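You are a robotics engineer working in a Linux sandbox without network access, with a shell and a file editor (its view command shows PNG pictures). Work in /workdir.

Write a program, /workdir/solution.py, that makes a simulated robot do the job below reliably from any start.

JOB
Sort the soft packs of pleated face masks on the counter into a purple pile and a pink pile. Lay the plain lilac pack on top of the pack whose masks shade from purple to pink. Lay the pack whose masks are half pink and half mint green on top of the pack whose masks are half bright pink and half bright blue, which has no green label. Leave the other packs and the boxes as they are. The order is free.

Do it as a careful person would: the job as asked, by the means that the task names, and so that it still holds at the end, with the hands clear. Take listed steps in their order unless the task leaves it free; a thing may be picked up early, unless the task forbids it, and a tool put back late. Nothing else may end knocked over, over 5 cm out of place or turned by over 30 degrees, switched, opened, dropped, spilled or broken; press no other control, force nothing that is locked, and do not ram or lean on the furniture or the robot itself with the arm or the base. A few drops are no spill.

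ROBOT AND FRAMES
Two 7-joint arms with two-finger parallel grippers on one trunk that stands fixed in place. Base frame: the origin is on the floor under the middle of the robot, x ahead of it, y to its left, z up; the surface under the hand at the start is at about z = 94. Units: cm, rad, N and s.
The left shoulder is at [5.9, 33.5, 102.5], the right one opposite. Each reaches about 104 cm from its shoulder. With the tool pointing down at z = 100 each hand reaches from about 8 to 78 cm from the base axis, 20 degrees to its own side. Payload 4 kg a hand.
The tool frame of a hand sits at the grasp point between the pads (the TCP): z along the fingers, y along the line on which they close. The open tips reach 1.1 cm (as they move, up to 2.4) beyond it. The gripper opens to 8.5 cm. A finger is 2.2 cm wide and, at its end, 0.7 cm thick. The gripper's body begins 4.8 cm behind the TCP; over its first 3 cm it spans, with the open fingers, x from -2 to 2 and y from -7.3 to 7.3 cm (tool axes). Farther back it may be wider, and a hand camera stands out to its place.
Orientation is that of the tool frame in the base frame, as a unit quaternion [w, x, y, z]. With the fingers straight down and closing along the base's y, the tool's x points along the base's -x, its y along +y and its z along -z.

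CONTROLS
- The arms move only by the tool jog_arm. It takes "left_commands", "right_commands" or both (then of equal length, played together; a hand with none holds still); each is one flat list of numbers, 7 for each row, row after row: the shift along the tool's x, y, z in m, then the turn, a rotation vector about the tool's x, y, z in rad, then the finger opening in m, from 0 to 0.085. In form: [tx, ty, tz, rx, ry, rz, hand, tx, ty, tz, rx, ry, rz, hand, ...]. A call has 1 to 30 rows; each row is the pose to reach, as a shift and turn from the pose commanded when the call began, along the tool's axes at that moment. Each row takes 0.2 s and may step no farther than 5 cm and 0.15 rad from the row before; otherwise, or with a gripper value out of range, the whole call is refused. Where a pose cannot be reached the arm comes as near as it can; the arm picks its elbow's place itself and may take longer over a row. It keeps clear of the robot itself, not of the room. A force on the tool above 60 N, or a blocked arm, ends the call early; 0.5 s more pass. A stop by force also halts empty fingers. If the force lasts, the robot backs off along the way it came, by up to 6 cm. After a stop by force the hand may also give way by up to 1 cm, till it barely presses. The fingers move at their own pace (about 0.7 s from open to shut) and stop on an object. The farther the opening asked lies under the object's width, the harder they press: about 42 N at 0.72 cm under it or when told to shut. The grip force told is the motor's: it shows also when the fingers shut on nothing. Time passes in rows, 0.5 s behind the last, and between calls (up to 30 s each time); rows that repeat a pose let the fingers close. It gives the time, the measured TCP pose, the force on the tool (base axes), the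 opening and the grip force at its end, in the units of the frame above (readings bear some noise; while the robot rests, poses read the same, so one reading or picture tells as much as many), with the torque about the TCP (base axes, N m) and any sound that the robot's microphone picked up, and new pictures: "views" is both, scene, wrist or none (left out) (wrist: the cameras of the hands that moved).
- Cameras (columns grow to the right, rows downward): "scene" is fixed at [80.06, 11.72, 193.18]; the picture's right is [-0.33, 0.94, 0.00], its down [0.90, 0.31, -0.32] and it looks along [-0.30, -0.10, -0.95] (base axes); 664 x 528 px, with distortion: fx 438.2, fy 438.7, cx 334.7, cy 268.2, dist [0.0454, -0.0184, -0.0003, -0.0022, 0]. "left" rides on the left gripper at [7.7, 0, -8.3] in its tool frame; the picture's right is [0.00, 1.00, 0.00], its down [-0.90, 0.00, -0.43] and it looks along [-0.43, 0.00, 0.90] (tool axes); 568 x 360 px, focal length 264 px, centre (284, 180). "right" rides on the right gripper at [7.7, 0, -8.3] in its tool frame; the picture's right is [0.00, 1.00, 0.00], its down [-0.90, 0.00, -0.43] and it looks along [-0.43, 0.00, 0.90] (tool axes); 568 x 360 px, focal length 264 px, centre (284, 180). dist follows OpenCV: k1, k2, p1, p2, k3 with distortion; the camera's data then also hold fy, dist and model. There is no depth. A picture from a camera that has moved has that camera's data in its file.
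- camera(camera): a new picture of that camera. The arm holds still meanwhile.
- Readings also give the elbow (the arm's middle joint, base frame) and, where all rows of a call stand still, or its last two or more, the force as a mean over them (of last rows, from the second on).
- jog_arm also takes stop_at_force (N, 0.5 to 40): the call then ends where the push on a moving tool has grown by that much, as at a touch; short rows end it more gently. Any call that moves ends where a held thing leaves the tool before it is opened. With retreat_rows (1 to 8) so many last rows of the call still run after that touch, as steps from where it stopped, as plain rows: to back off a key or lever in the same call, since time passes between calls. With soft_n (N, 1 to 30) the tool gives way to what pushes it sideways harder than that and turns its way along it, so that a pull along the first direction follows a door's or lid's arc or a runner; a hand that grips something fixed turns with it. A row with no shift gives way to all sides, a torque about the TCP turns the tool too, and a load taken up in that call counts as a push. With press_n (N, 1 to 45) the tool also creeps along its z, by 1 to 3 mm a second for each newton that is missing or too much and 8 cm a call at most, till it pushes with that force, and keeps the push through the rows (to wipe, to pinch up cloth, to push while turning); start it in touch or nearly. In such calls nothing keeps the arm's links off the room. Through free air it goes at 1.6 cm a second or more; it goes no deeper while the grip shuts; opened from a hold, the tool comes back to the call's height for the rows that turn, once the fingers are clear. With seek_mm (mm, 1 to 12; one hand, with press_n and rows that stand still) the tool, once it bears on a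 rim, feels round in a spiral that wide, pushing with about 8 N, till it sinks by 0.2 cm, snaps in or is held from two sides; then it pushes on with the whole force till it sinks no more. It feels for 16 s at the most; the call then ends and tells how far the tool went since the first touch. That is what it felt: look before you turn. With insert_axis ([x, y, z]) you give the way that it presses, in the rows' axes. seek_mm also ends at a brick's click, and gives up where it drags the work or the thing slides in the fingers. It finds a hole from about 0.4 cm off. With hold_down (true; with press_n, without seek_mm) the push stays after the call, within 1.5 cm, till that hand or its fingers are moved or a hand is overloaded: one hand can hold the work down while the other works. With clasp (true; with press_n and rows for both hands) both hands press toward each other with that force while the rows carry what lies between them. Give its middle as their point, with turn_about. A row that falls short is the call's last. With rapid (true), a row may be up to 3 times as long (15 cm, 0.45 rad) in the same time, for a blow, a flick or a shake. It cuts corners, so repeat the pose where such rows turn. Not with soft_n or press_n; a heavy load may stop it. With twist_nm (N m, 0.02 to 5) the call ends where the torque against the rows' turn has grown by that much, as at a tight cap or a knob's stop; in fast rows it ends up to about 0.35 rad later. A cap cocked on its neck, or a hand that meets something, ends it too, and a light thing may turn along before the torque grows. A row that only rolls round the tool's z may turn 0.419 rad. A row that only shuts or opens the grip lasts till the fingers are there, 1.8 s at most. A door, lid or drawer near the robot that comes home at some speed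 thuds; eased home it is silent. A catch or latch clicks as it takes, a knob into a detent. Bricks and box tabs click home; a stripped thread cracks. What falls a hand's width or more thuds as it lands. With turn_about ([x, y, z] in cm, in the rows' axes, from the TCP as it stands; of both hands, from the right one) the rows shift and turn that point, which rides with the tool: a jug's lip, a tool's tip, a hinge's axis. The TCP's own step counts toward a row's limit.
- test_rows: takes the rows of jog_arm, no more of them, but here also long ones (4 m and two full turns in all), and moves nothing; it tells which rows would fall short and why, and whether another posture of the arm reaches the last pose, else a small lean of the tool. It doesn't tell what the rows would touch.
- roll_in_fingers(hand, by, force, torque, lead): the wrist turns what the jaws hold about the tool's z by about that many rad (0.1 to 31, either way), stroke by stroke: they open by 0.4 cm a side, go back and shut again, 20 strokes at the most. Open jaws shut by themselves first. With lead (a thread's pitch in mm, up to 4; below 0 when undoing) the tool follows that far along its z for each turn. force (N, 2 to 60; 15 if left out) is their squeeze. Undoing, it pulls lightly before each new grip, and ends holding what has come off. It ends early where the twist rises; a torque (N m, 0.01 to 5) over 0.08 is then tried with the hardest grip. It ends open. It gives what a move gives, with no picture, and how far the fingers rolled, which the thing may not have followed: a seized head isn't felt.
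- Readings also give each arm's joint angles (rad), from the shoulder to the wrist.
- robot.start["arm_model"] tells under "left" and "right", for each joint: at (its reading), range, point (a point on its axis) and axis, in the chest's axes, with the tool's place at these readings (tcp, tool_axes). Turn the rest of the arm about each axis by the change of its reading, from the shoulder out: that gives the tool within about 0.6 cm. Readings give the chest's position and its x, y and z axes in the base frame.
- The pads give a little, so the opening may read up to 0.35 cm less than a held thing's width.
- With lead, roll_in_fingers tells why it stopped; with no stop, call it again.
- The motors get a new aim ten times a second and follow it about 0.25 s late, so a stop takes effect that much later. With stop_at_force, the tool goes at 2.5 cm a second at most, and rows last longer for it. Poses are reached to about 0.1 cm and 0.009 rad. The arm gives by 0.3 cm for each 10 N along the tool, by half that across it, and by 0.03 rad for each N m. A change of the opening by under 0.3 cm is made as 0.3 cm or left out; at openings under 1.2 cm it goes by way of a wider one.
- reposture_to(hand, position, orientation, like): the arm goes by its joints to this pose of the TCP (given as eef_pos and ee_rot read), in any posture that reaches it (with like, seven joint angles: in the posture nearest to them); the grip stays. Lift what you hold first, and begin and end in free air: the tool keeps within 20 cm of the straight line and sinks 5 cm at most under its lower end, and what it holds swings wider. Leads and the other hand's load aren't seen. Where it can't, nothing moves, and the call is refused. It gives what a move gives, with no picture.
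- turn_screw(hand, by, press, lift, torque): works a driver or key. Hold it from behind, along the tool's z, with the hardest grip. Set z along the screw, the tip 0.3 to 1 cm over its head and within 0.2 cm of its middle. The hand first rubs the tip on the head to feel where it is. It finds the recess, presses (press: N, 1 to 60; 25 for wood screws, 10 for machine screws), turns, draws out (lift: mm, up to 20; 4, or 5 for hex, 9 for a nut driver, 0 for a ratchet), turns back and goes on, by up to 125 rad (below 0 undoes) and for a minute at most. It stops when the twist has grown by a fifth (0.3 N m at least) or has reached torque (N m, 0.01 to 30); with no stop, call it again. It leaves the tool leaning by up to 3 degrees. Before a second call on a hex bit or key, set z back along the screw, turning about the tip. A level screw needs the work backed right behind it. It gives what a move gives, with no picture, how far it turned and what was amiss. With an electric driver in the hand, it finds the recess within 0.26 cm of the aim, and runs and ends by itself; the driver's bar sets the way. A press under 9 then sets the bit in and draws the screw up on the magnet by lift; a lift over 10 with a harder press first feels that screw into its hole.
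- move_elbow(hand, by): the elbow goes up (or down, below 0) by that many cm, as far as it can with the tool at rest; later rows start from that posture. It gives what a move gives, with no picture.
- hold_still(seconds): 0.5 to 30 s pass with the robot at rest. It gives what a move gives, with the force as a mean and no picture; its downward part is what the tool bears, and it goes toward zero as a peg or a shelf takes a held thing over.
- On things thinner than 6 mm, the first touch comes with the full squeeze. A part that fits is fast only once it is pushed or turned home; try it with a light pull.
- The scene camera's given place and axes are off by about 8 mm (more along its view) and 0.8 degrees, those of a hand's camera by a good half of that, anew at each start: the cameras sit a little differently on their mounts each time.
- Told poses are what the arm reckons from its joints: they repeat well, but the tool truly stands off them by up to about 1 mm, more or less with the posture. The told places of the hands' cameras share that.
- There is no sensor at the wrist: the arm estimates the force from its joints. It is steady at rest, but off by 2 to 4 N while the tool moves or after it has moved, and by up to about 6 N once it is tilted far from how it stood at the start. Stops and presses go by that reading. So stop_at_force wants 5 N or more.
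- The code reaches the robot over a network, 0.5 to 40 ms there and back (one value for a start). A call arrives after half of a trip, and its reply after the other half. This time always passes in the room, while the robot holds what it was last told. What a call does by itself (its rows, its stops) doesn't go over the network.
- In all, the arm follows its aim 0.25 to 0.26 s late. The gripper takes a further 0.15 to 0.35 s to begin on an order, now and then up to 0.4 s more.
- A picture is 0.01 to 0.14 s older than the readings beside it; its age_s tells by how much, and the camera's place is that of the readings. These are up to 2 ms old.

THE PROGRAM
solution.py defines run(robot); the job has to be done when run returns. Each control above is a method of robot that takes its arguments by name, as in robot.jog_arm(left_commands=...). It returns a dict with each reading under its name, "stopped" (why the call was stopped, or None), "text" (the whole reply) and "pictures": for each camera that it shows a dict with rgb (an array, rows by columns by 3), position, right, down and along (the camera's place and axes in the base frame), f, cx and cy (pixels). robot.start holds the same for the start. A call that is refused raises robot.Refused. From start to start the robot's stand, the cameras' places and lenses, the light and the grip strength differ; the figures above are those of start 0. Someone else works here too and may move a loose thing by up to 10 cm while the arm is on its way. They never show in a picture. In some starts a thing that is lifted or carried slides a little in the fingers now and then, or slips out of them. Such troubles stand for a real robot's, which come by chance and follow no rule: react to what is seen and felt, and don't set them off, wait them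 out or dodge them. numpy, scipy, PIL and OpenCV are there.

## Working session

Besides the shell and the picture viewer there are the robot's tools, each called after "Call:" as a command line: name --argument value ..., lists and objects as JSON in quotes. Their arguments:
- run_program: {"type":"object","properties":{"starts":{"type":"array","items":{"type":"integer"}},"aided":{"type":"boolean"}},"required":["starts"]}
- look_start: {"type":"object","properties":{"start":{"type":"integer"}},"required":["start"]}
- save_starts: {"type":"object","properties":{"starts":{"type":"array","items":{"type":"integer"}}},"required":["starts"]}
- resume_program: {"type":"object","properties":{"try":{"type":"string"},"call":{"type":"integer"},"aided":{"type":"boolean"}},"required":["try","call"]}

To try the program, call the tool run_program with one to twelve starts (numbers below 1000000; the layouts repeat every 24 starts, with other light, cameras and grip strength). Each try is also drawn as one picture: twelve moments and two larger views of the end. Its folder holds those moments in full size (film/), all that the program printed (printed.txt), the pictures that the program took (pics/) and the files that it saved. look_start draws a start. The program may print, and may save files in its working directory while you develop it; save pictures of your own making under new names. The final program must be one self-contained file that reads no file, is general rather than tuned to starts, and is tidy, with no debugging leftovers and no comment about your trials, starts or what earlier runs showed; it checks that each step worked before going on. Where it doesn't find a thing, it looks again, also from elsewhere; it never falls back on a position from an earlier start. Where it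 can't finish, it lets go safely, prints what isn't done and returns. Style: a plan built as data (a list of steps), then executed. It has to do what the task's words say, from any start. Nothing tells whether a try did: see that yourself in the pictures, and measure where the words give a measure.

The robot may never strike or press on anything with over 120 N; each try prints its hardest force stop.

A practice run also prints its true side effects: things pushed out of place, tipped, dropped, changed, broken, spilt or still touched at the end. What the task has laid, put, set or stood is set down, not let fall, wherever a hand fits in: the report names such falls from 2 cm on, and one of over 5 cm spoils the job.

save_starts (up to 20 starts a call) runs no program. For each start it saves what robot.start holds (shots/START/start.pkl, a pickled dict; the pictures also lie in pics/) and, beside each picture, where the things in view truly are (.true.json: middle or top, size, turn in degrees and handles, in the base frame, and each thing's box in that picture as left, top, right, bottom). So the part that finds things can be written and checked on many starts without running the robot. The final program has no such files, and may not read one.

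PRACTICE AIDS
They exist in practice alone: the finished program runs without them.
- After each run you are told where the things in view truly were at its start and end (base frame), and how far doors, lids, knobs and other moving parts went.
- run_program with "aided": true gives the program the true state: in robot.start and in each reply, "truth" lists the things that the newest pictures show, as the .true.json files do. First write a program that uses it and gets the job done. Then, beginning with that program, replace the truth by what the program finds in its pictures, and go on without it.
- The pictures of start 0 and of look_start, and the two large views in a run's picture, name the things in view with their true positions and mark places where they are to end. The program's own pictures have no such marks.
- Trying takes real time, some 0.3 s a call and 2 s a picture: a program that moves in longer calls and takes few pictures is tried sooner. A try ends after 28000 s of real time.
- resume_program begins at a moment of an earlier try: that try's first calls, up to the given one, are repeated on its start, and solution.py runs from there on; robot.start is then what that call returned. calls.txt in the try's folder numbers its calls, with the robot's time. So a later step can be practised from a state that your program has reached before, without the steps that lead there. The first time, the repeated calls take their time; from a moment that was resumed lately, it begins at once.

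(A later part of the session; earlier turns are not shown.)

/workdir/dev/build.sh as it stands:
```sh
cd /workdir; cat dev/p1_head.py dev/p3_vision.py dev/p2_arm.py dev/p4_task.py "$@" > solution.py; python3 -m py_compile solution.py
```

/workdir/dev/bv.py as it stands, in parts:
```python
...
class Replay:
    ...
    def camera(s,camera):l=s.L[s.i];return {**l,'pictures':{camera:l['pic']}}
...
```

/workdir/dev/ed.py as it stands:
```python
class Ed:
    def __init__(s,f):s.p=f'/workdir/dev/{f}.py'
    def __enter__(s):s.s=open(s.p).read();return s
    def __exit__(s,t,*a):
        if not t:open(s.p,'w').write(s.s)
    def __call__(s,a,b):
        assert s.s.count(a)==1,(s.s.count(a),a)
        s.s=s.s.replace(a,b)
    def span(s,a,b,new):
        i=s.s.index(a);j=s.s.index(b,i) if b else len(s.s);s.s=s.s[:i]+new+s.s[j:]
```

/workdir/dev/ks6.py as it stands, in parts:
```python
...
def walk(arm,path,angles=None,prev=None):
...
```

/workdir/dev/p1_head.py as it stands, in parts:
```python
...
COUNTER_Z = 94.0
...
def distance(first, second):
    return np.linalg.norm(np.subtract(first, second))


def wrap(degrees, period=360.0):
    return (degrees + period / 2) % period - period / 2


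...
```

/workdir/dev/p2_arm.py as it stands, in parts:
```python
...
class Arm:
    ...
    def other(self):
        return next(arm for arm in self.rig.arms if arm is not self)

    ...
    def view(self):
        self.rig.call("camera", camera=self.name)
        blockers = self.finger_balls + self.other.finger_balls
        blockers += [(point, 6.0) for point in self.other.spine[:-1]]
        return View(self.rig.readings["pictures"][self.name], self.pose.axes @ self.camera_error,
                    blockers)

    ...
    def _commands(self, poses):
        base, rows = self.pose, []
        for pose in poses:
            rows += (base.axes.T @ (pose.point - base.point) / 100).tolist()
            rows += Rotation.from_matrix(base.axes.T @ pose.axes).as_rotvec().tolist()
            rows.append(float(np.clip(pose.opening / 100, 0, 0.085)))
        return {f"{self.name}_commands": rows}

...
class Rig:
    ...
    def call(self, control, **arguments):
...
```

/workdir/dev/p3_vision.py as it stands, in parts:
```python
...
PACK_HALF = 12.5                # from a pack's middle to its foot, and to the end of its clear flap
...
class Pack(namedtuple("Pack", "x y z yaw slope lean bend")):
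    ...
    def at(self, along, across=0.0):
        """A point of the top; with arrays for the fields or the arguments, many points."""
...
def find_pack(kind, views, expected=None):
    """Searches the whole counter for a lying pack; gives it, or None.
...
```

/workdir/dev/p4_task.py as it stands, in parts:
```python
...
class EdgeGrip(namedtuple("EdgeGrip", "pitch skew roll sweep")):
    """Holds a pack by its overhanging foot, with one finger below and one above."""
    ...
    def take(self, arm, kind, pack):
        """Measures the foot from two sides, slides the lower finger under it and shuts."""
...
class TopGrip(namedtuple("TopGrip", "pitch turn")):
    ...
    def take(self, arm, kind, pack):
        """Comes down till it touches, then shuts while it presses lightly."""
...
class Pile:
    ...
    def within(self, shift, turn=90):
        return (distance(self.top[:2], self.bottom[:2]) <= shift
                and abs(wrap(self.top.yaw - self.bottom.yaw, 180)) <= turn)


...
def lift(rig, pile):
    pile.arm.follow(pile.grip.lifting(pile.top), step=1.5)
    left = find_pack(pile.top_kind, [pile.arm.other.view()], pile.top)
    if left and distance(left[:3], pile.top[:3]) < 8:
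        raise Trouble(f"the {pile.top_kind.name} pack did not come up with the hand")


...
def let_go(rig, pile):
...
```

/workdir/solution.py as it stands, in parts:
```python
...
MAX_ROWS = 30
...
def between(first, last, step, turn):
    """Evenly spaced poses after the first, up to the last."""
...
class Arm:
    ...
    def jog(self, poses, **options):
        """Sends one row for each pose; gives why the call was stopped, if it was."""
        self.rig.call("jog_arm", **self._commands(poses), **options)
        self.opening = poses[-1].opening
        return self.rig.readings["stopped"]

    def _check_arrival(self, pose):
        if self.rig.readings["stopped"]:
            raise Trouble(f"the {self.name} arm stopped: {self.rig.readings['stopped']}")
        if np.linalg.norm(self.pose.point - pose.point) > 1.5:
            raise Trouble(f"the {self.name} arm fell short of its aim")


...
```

```bash
cd /workdir/dev; python3 - <<'E'
from ed import Ed
with Ed('p2_arm') as R:
    R("""        for first in range(1, len(poses), MAX_ROWS):
            if self.jog(poses[first:first + MAX_ROWS], **options):
                break
        self._check_arrival(poses[-1])
""","""        del poses[0]
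        while poses:
            poses[:1] = between(self.pose, poses[0], 1.2 * step, 1.2 * turn)
            if self.jog(poses[:MAX_ROWS], **options):
                break
            del poses[:MAX_ROWS]
        self._check_arrival(path[-1])
""")
E
cd ..; sh dev/build.sh; awk 'length>100{print FILENAME": "FNR": "$0}' solution.py; python3 -m pyflakes solution.py 2>&1 | head; wc -l solution.py; sed -n '/--- steps/,$p' solution.py
```

```text
solution.py: 128: Kind = namedtuple("Kind", "name bands rim", defaults=[0.0])     # rim: colour that shows round the edge
solution.py: 264: FINGER_BALLS = [(0.4, 0.5, 1.0), (0.5, 1.7, 1.2), (0.8, 3, 1.5), (1.5, 5, 2.2)]   # out, back, radius
solution.py: 856:     """The aim, turned so far, that takes a pack to its place, if the last aim left it as it lies."""
python3.13: No module named pyflakes
971 solution.py
# ---------------------------------------------------------------------------- steps

HAND_CAMERA = np.array([7.7, 0.0, -8.3])
CLEAR_Z = COUNTER_Z + 23        # above this, a hand is in free air
# Pairs of places for the hands' cameras, each with the point that it looks at.
LOOKOUTS = [{"left": ((42, 48, 140), (56, 10, 97)), "right": ((42, -44, 140), (56, -3, 97))},
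            {"left": ((48, 28, 144), (70, 14, 95)), "right": ((48, -28, 144), (70, -14, 95))},
            {"left": ((32, 36, 138), (38, 12, 95)), "right": ((32, -36, 138), (38, -12, 95))}]
PILED = 5.0                     # packs whose middles are this near make a pile
# For each try at laying a pack: the shift and the turn within which it is left as it lies.
NEAT_ENOUGH = [(2.6, 18), (3.2, 25), (np.inf, 90)]


class Pile:
    """One pack that goes on another, with what has been seen and decided about them."""

    def __init__(self, top_kind, bottom_kind):
        self.top_kind, self.bottom_kind = top_kind, bottom_kind
        self.top = self.bottom = self.arm = self.grip = self.aim = None
        self.done = False
        self.failures = 0

    def __str__(self):
        return f"the {self.top_kind.name} pack on the {self.bottom_kind.name} pack"

    def place(self, yaw):
        """Where to lay the top pack, with its flap toward the end that is nearer to yaw.

        On a pack that leans, the place lies a little uphill, as the top pack settles downhill.
        """
        pack = self.bottom.shifted(0, 3 * self.bottom.lean)._replace(bend=0)
        if abs(wrap(pack.yaw - yaw)) <= 90:
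            return pack
        return pack._replace(yaw=wrap(pack.yaw + 180), slope=-pack.slope, lean=-pack.lean)

    def within(self, shift, turn=90):
        return (distance(self.top[:2], self.bottom[:2]) <= shift
                and abs(wrap(self.top.yaw - self.bottom.yaw, 180)) <= turn)


def lookout_pose(eye, point):
    """The pose in which a hand's camera looks from eye at point, over the fingers."""
    eye = np.array(eye, float)
    sight = (point - eye) / np.linalg.norm(point - eye)
    level = np.cross(sight, UP) / np.linalg.norm(np.cross(sight, UP))
    axes = np.column_stack([np.cross(level, sight), level, sight])
    axes = axes @ Rotation.from_euler("y", 11, degrees=True).as_matrix()
    return Pose(eye - axes @ HAND_CAMERA, axes, WIDE_OPEN)


def go_to_lookout(arm, lookouts=LOOKOUTS[0]):
    """Backs the empty hand out, raises it and takes it to its lookout."""
    pose = lookout_pose(*lookouts[arm.name])
    point, axes, opening = arm.pose
    if np.linalg.norm(point - pose.point) < 2:
        return
    if point[2] < CLEAR_Z - 10:
        point = point - 5 * axes[:, 2]
        arm.jog(between(arm.pose, Pose(point, axes, max(opening, 4.0)), 1.5, 0.1))
    if point[2] < CLEAR_Z or opening < WIDE_OPEN:
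        clear = raised(Pose(point, axes, WIDE_OPEN), max(0, CLEAR_Z - point[2]))
        arm.jog(between(arm.pose, clear, 3.0, 0.1))
    if arm.begin([[pose]]) is None:
        raise Trouble(f"the {arm.name} hand cannot reach its lookout")


def survey(rig, pile):
    """Finds both packs, if need be from several lookouts, and sees whether they are piled."""
    for lookouts in LOOKOUTS:
        for arm in sorted(rig.arms, key=lambda arm: arm is not pile.arm):
            go_to_lookout(arm, lookouts)
        views = rig.views()
        top = find_pack(pile.top_kind, views, pile.top)
        pile.top = top or pile.top
        covered = top and pile.bottom and pile.within(PACK_HALF)
        if covered:
            bottom = track_covered(pile.bottom_kind, views, pile.bottom, top)
        else:
            bottom = find_pack(pile.bottom_kind, views, pile.bottom)
        pile.bottom = bottom or pile.bottom
        pile.done = bool(covered) and pile.within(PILED)
        if top and bottom:
            return
    missing = pile.bottom_kind if top else pile.top_kind
    raise Trouble(f"the {missing.name} pack is not to be seen from any lookout")


def choose_grip(rig, pile):
    """Picks a hand and a grip that can go the whole way, and takes the hand over the pack."""
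    for arm in rig.arms:
        go_to_lookout(arm)
    top = pile.top
    overhangs = top.z > COUNTER_Z + 5.2 and top.at(-PACK_HALF)[2] > COUNTER_Z + 3.7
    outward = wrap(pile.bottom.yaw, 180)
    for style in (EdgeGrip, TopGrip) if overhangs and pile.failures < 4 else (TopGrip,):
        grips, costs = zip(*style.choices().items())
        for aim in (pile.place(outward), pile.place(outward + 180)):
            paths = [way_up(grip, top) + way_down(grip, aim) for grip in grips]
            for arm in sorted(rig.arms, key=lambda arm: -SIDE[arm.name] * top.y):
                number = arm.begin(paths, costs)
                if number is not None:
                    pile.arm, pile.grip, pile.aim = arm, grips[number], aim
                    return
    raise Trouble(f"no hand can carry the {pile.top_kind.name} pack to its pile")


def way_up(grip, pack):
    return grip.approach(pack) + grip.lifting(pack)


def way_down(grip, place):
    return grip.laying(place) + grip.leaving(place)


def way_back_up(grip, place):
    """Lifts a laid pack again, drawing it back so that its flap cannot catch the pile's edge."""
    high, _, *lower, _ = grip.laying(place.shifted(-3.5))
    return lower[::-1] + [raised(lower[0], high.point[2] - lower[0].point[2])]


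def take(rig, pile):
    pile.top = seen(find_pack(pile.top_kind, rig.views(), pile.top), pile.top_kind)
    if not pile.arm.can_follow(way_up(pile.grip, pile.top) + way_down(pile.grip, pile.aim)):
        raise Trouble(f"the {pile.top_kind.name} pack is out of this grip's reach")
    pile.top = pile.grip.take(pile.arm, pile.top_kind, pile.top)


def lift(rig, pile):
    pile.arm.follow(pile.grip.lifting(pile.top), step=1.5)
    left = find_pack(pile.top_kind, [pile.arm.other.view()], pile.top)
    if left and distance(left[:3], pile.top[:3]) < 8:
        raise Trouble(f"the {pile.top_kind.name} pack did not come up with the hand")


def reachable_aim(pile):
    """The place on the lower pack or, if that is just out of reach, one that is near enough."""
    place = pile.place(pile.aim.yaw)
    offsets = grid((0, -1.5, -3), (0, -10, 10, -22, 22))
    for along, turn in offsets[np.argsort(np.abs(offsets) @ (1, 0.2))]:
        aim = place.shifted(along)._replace(yaw=place.yaw + turn)
        if pile.arm.can_follow(way_down(pile.grip, aim)):
            return aim
    raise Trouble(f"the {pile.bottom_kind.name} pack is out of this grip's reach")


def carry(rig, pile):
    """Takes the pack over its pile and looks where the lower pack lies now."""
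    pile.arm.follow(pile.grip.laying(pile.aim)[:1], step=2.5, turn=0.07)
    for lookouts in LOOKOUTS:
        go_to_lookout(pile.arm.other, lookouts)
        views = rig.views()
        bottom = (track_pack(pile.bottom_kind, views, pile.bottom)
                  or find_pack(pile.bottom_kind, views, pile.bottom))
        if bottom:
            break
    go_to_lookout(pile.arm.other)
    pile.bottom = seen(bottom, pile.bottom_kind)
    pile.top = pile.aim = reachable_aim(pile)


def corrected(aim, lies, place, turn):
    """The aim, turned so far, that takes a pack to its place, if the last aim left it as it lies."""
    offset = np.array([aim.x - lies.x, aim.y - lies.y, 0.0])
    along, across = offset @ heading(place.yaw - turn), offset @ heading(place.yaw - turn + 90)
    return place.shifted(along, across)._replace(yaw=aim.yaw + turn)


def find_laid(pile, views):
    """Finds the top pack on its pile, with its foot raised by the hand; gives it, or None."""
    expected = pile.aim._replace(z=pile.aim.z + PACK_THICK, bend=-0.5)
    return track_pack(pile.top_kind, views, expected)


def lay(rig, pile):
    """Lays the pack down and looks at it; if it lies askew, lifts it and lays it anew."""
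    arm, grip = pile.arm, pile.grip
    for shift, turn in NEAT_ENOUGH:
        arm.follow(grip.laying(pile.aim), step=1.2, turn=0.07)
        views = [arm.other.view()]
        pile.top = seen(find_laid(pile, views), pile.top_kind)
        pile.bottom = track_covered(pile.bottom_kind, views, pile.bottom, pile.top)
        if pile.within(shift, turn) or not pile.within(8, 40):
            return
        place = pile.place(pile.aim.yaw)
        aims = [corrected(pile.aim, pile.top, place, share * wrap(place.yaw - pile.top.yaw))
                for share in (1, 0.5, 0)]
        back_up = way_back_up(grip, pile.aim)
        aims = [aim for aim in aims if arm.can_follow(back_up + way_down(grip, aim))]
        if not aims:
            return
        arm.follow(back_up, step=1.5)
        pile.aim = aims[0]


def let_go(rig, pile):
    def dragged():
        lies = find_laid(pile, [pile.arm.other.view()])
        return (pile.top.at(0) - lies.at(0)) @ heading(pile.aim.yaw) if lies else 0.0

    for hooked in (False, True, True):
        if pile.grip.release(pile.arm, pile.aim, dragged, hooked):
            return
        lay(rig, pile)
    raise Trouble(f"the {pile.top_kind.name} pack clings to the fingers")


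def inspect(rig, pile):
    survey(rig, pile)
    if not pile.done:
        raise Trouble(f"the {pile.top_kind.name} pack does not lie squarely on its pile")


def free_hand(pile):
    """After a failed step: sets down what the hand may still hold, before it opens."""
    arm = pile.arm
    if arm is None or arm.opening > HOLDING or "left the tool" in str(arm.rig.readings["stopped"]):
        return
    try:
        laying = pile.grip.laying(pile.aim)
        nearest = np.argmin([distance(pose.point, arm.pose.point) for pose in laying])
        if distance(laying[nearest].point, arm.pose.point) > 8:
            nearest = 0
            rise = max(0, laying[0].point[2] - arm.pose.point[2])
            arm.follow([raised(arm.pose, rise)], step=1.2)
        arm.follow(laying[nearest:], step=1.2, turn=0.07)
        pile.grip.release(arm, pile.aim, lambda: 0.0)
    except Trouble:
        now = arm.pose
        low = raised(now, COUNTER_Z + 3 - now.point[2])
        arm.jog(between(now, low, 2.0, 0.1), stop_at_force=6)
        arm.follow([arm.pose._replace(opening=4.0)] * 4)


# ---------------------------------------------------------------------------- plan

Step = namedtuple("Step", "action pile")
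MAX_FAILURES = 6


def make_plan(piles):
    actions = (survey, choose_grip, take, lift, carry, lay, let_go, inspect)
    plan = [Step(action, pile) for pile in piles for action in actions]
    return plan + [Step(inspect, pile) for pile in piles[:-1]]


def execute(rig, plan):
    """Runs the steps; after one that fails, begins that pile's steps again."""
    index = 0
    while index < len(plan):
        action, pile = plan[index]
        index += 1
        if pile.failures >= MAX_FAILURES or (pile.done and action is not inspect):
            continue
        try:
            action(rig, pile)
        except Trouble as trouble:
            print(f"{action.__name__} failed: {trouble}")
            pile.failures += 1
            index = plan.index(Step(survey, pile))
            attempt(free_hand, pile)


def attempt(action, subject):
    try:
        action(subject)
    except Trouble as trouble:
        print(f"{action.__name__} failed: {trouble}")


def run(robot):
    rig = Rig(robot)
    piles = [Pile(LILAC, PURPLE_PINK), Pile(PINK_MINT, PINK_BLUE)]
    execute(rig, make_plan(piles))
    for arm in rig.arms:
        attempt(go_to_lookout, arm)
    for pile in piles:
        print(f"{'Done' if pile.done else 'NOT done'}: {pile}.")
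```

```bash
cd /workdir; grep -n -A4 "def can_follow" solution.py; grep -n -A12 "def call" solution.py; grep -h "test .*short" runs/06[02]*/trace.txt | cut -c1-140 | head -5
```

```text
427:    def can_follow(self, path):
428-        """Whether the path can be run from the present posture."""
429-        verdict = self.rig.call("test_rows", **self._commands(path))
430-        return f"{self.name} hand would fall short" not in verdict
431-
516:    def call(self, control, **arguments):
517-        try:
518-            reply = getattr(self.robot, control)(**arguments)
519-        except self.robot.Refused as refusal:
520-            if control == "jog_arm":    # it may have been broken off midway: read the pose anew
521-                self.call("hold_still", seconds=0.5)
522-            raise Trouble(f"{control} was refused: {refusal}") from refusal
523-        self.readings.update(reply)
524-        return reply
525-
526-    def views(self):
527-        return [arm.view() for arm in self.arms]
528-
   test 58 right hand would fall short: row 7 (row 7: joint 4 at its end (1 is at the shoulder); short by 1.1 cm and 0.052 rad; another post
   test 65 right hand would fall short: row 7, 8, 9, 10, 11, 18 (row 7: joint 4 at its end (1 is at the shoulder); short by 3.9 cm and 0.175
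   test 66 right hand would fall short: row 7 (row 7: joint 4 at its end (1 is at the shoulder); short by 1.0 cm and 0.017 rad; another post
```

```bash
cd /workdir; grep -n -A3 "def can_follow" dev/p2_v58.py dev/p2_arm.py; ls runs/060_start2001; cat > solution.py <<'E'
def run(robot):
    for rows in ([0,0,1.5,0,0,0,.005],[0,0,-.01,0,0,0,.005]):
        r=robot.test_rows(left_commands=rows)
        print(type(r),type(r).__mro__,list(r),repr(r['text'])[:200],r.get('stopped'),"left hand would fall short" in r,"left hand would fall short" in r['text'])
    r=robot.camera(camera='left');print(list(r))
    r=robot.hold_still(seconds=.5);print(list(r))
E
```

```text
dev/p2_v58.py:171:    def can_follow(self, path):
dev/p2_v58.py-172-        """Whether the path can be run from the present posture."""
dev/p2_v58.py-173-        verdict = self.rig.call("test_rows", **self._commands(path))
dev/p2_v58.py-174-        return f"{self.name} hand would fall short" not in verdict
--
dev/p2_arm.py:171:    def can_follow(self, path):
dev/p2_arm.py-172-        """Whether the path can be run from the present posture."""
dev/p2_arm.py-173-        verdict = self.rig.call("test_rows", **self._commands(path))
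dev/p2_arm.py-174-        return f"{self.name} hand would fall short" not in verdict
calls.txt
film
film.png
log.pkl
pics
printed.txt
solution.py
start.pkl
trace.txt
```

Call:
resume_program --try "062_start78" --call 24

```text
start 78: the program ran to its end; ended at 51 s after 4 calls; force stops 0; side effects: masks lilac is still touched; picture: runs/066_start78/film.png
truly, at the start (base frame, cm): lilac mask pack middle [45.0, 17.0, 101.3], turned -90.0 degrees; purple and pink mask pack middle [76.6, -9.8, 96.2], turned 23.0 degrees; pink and green mask pack middle [45.1, -11.0, 100.5], turned -90.0 degrees; pink and blue mask pack middle [83.2, 16.3, 96.0], turned 101.0 degrees; soap box middle [43.5, 17.0, 99.1], turned -90.0 degrees; soap box middle [50.5, 17.0, 99.1], turned -90.0 degrees; soap box middle [43.5, 17.0, 95.7], turned -90.0 degrees; pink sweets box middle [43.5, -11.0, 96.7], turned 0.0 degrees; soap box middle [50.5, 17.0, 95.7], turned -90.0 degrees; berry chew bar middle [45.5, -11.0, 95.2], turned 0.0 degrees; kitchen scale tare button middle [50.9, 37.5, 95.9], slid to -0.0 (shut 0.0, open 0.2); berry chew bar middle [48.0, -11.0, 95.2], turned 1.0 degrees; kitchen scale middle [59.5, 43.0, 94.9], turned -90.0 degrees
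truly, at the end (base frame, cm): lilac mask pack middle [78.5, -10.3, 98.0]; purple and pink mask pack middle [76.5, -9.8, 96.2], turned 23.0 degrees; pink and green mask pack middle [45.1, -11.0, 100.5], turned -90.0 degrees; pink and blue mask pack middle [83.2, 16.3, 96.0], turned 101.0 degrees; green-label mask pack middle [77.0, -2.0, 95.5], turned 6.0 degrees; white mask pack middle [90.8, 1.5, 95.3], turned -167.0 degrees; kids mask pack middle [88.2, -11.1, 96.5], turned 128.0 degrees; white mask pack middle [92.1, 18.7, 95.8], turned -170.0 degrees; soap box middle [50.5, 17.0, 99.1], turned -90.0 degrees; soap box middle [50.5, 17.0, 95.7], turned -90.0 degrees; green-label mask pack middle [79.4, 27.8, 95.2], turned 95.0 degrees; pink sweets box middle [43.5, -11.0, 96.7], turned 0.0 degrees; soap box middle [43.5, 17.0, 99.1], turned -90.0 degrees; soap box middle [43.5, 17.0, 95.7], turned -90.0 degrees; black cloth mask pack middle [85.0, 15.0, 68.3], turned -90.0 degrees; kids mask pack middle [85.0, -25.0, 68.6], turned -90.0 degrees
truly, parts that move: kitchen scale tare button slides from 0 (shut) to 2 (open) mm: -0 at the start, -0 to -0 on the way, -0 at the end
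<class 'dict'> (<class 'dict'>, <class 'object'>) ['stopped', 'text', 'left hand would fall short', 'pictures'] 'left hand would fall short: row 1 (row 1: joint 4 at its end (1 is at the shoulder); short by 121.1 cm and 0.0 rad; no clear posture reaches the last pose from here)' None True True
<class 'dict'> (<class 'dict'>, <class 'object'>) ['stopped', 'text', 'every row is in reach', 'pictures'] 'every row is in reach' None False False
['stopped', 'text', 'taken', 'pictures']
['stopped', 'text', 'time', 'left_eef_pos', 'left_ee_rot', 'left_wrist_force', 'left_mean force', 'left_torque', 'left_opening', 'left_grasp_force', 'left_joint angles', 'left_elbow', 'right_eef_pos', 'right_ee_rot', 'right_wrist_force', 'right_mean force', 'right_torque', 'right_opening', 'right_grasp_force', 'right_joint angles', 'right_elbow', 'chest position', 'chest axes', 'pictures']
```

```bash
cd /workdir/dev; python3 - <<'E'
from ed import Ed
with Ed('p3_vision') as R:
    R("""Kind = namedtuple("Kind", "name bands rim", defaults=[0.0])     # rim: colour that shows round the edge
Band = namedtuple("Band", "colour right left")
""","""# A kind of pack: its lengthwise bands of colour, and how far the colour shows beyond the masks.
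Kind = namedtuple("Kind", "name bands rim", defaults=[0.0])
Band = namedtuple("Band", "colour right left")
""")
with Ed('p2_arm') as R:
    R("""FINGER_BALLS = [(0.4, 0.5, 1.0), (0.5, 1.7, 1.2), (0.8, 3, 1.5), (1.5, 5, 2.2)]   # out, back, radius
""","""# Balls that cover a finger: how far out from the pad, how far back from the tip, and the radius.
FINGER_BALLS = [(0.4, 0.5, 1.0), (0.5, 1.7, 1.2), (0.8, 3, 1.5), (1.5, 5, 2.2)]
""")
    R("""verdict = self.rig.call("test_rows", **self._commands(path))""","""verdict = self.rig.call("test_rows", **self._commands(path))["text"]""")
with Ed('p4_task') as R:
    R('''    """The aim, turned so far, that takes a pack to its place, if the last aim left it as it lies."""''','''    """The aim, turned so far, that puts a pack in place if the last aim left it as it lies."""''')
    R("""    left = find_pack(pile.top_kind, [pile.arm.other.view()], pile.top)
    if left and distance(left[:3], pile.top[:3]) < 8:
""","""    lying = find_pack(pile.top_kind, [pile.arm.other.view()], pile.top)
    if lying and distance(lying[:3], pile.top[:3]) < PACK_HALF:
""")
    R("""NEAT_ENOUGH = [(2.6, 18), (3.2, 25), (np.inf, 90)]
""","""NEAT_ENOUGH = [(2.6, 18), (3.2, 25), (np.inf, 90)]
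WELL_HELD = (8.0, 40)           # a pack that lands farther off is not lifted again in that grip
""")
    R("not pile.within(8, 40)","not pile.within(*WELL_HELD)")
    R("""    overhangs = top.z > COUNTER_Z + 5.2 and top.at(-PACK_HALF)[2] > COUNTER_Z + 3.7
    outward = wrap(pile.bottom.yaw, 180)
    for style in (EdgeGrip, TopGrip) if overhangs and pile.failures < 4 else (TopGrip,):
""","""    by_edge = EdgeGrip.suits(top) and pile.failures < EDGE_GRIP_FAILURES
    outward = wrap(pile.bottom.yaw, 180)
    for style in (EdgeGrip, TopGrip) if by_edge else (TopGrip,):
""")
    R("""PILED = 5.0   ""","""EDGE_GRIP_FAILURES = 4          # after so many failures, a pack is taken from above
PILED = 5.0   """)
    R("""    @classmethod
    def choices(cls):
        \"\"\"Every such grip, with its cost.\"\"\"
        grips = map""","""    @staticmethod
    def suits(pack):
        \"\"\"Whether the pack lies high enough for a finger to pass beneath its foot.\"\"\"
        return pack.z > COUNTER_Z + 5.2 and pack.at(-PACK_HALF)[2] > COUNTER_Z + 3.7

    @classmethod
    def choices(cls):
        \"\"\"Every such grip, with its cost.\"\"\"
        grips = map""")
    R("""def take(rig, pile):
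""","""def take(rig, pile):
    \"\"\"Looks again from over the pack, which may have been moved, and grips it.\"\"\"
""")
    R("""def lift(rig, pile):
""","""def lift(rig, pile):
    \"\"\"Lifts the pack and sees that it has not stayed behind.\"\"\"
""")
    R("""def let_go(rig, pile):
""","""def let_go(rig, pile):
    \"\"\"Releases the pack; if it follows the hand, lays it anew and tries another way.\"\"\"
""")
    R('"""Measures the foot from two sides, slides the lower finger under it and shuts."""','"""Measures the foot from two sides, slides the lower finger under it and shuts gently."""')
E
cd ..; sh dev/build.sh; awk 'length>100{print FILENAME": "FNR": "$0}' solution.py; python3 - <<'E'
import ast,re,collections
s=open('/workdir/solution.py').read();t=ast.parse(s)
names=set()
for n in ast.walk(t):
    if isinstance(n,(ast.FunctionDef,ast.ClassDef)):names.add(n.name)
    if isinstance(n,ast.Name) and isinstance(n.ctx,ast.Store):names.add(n.id)
    if isinstance(n,ast.alias):names.add(n.asname or n.name)
c=collections.Counter(re.findall(r'\w+',s));print([n for n in names if c[n]<2])
import builtins
args={a.arg for n in ast.walk(t) if isinstance(n,ast.arguments) for a in n.args+n.kwonlyargs+[x for x in(n.vararg,n.kwarg) if x]}|{n.name for n in ast.walk(t) if isinstance(n,ast.ExceptHandler)}
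print({n.id for n in ast.walk(t) if isinstance(n,ast.Name)}-names-args-set(dir(builtins)))
E
cp solution.py dev/final_a.py; sh dev/build.sh dev/dbg.py
```

```text
['__str__']
set()
```

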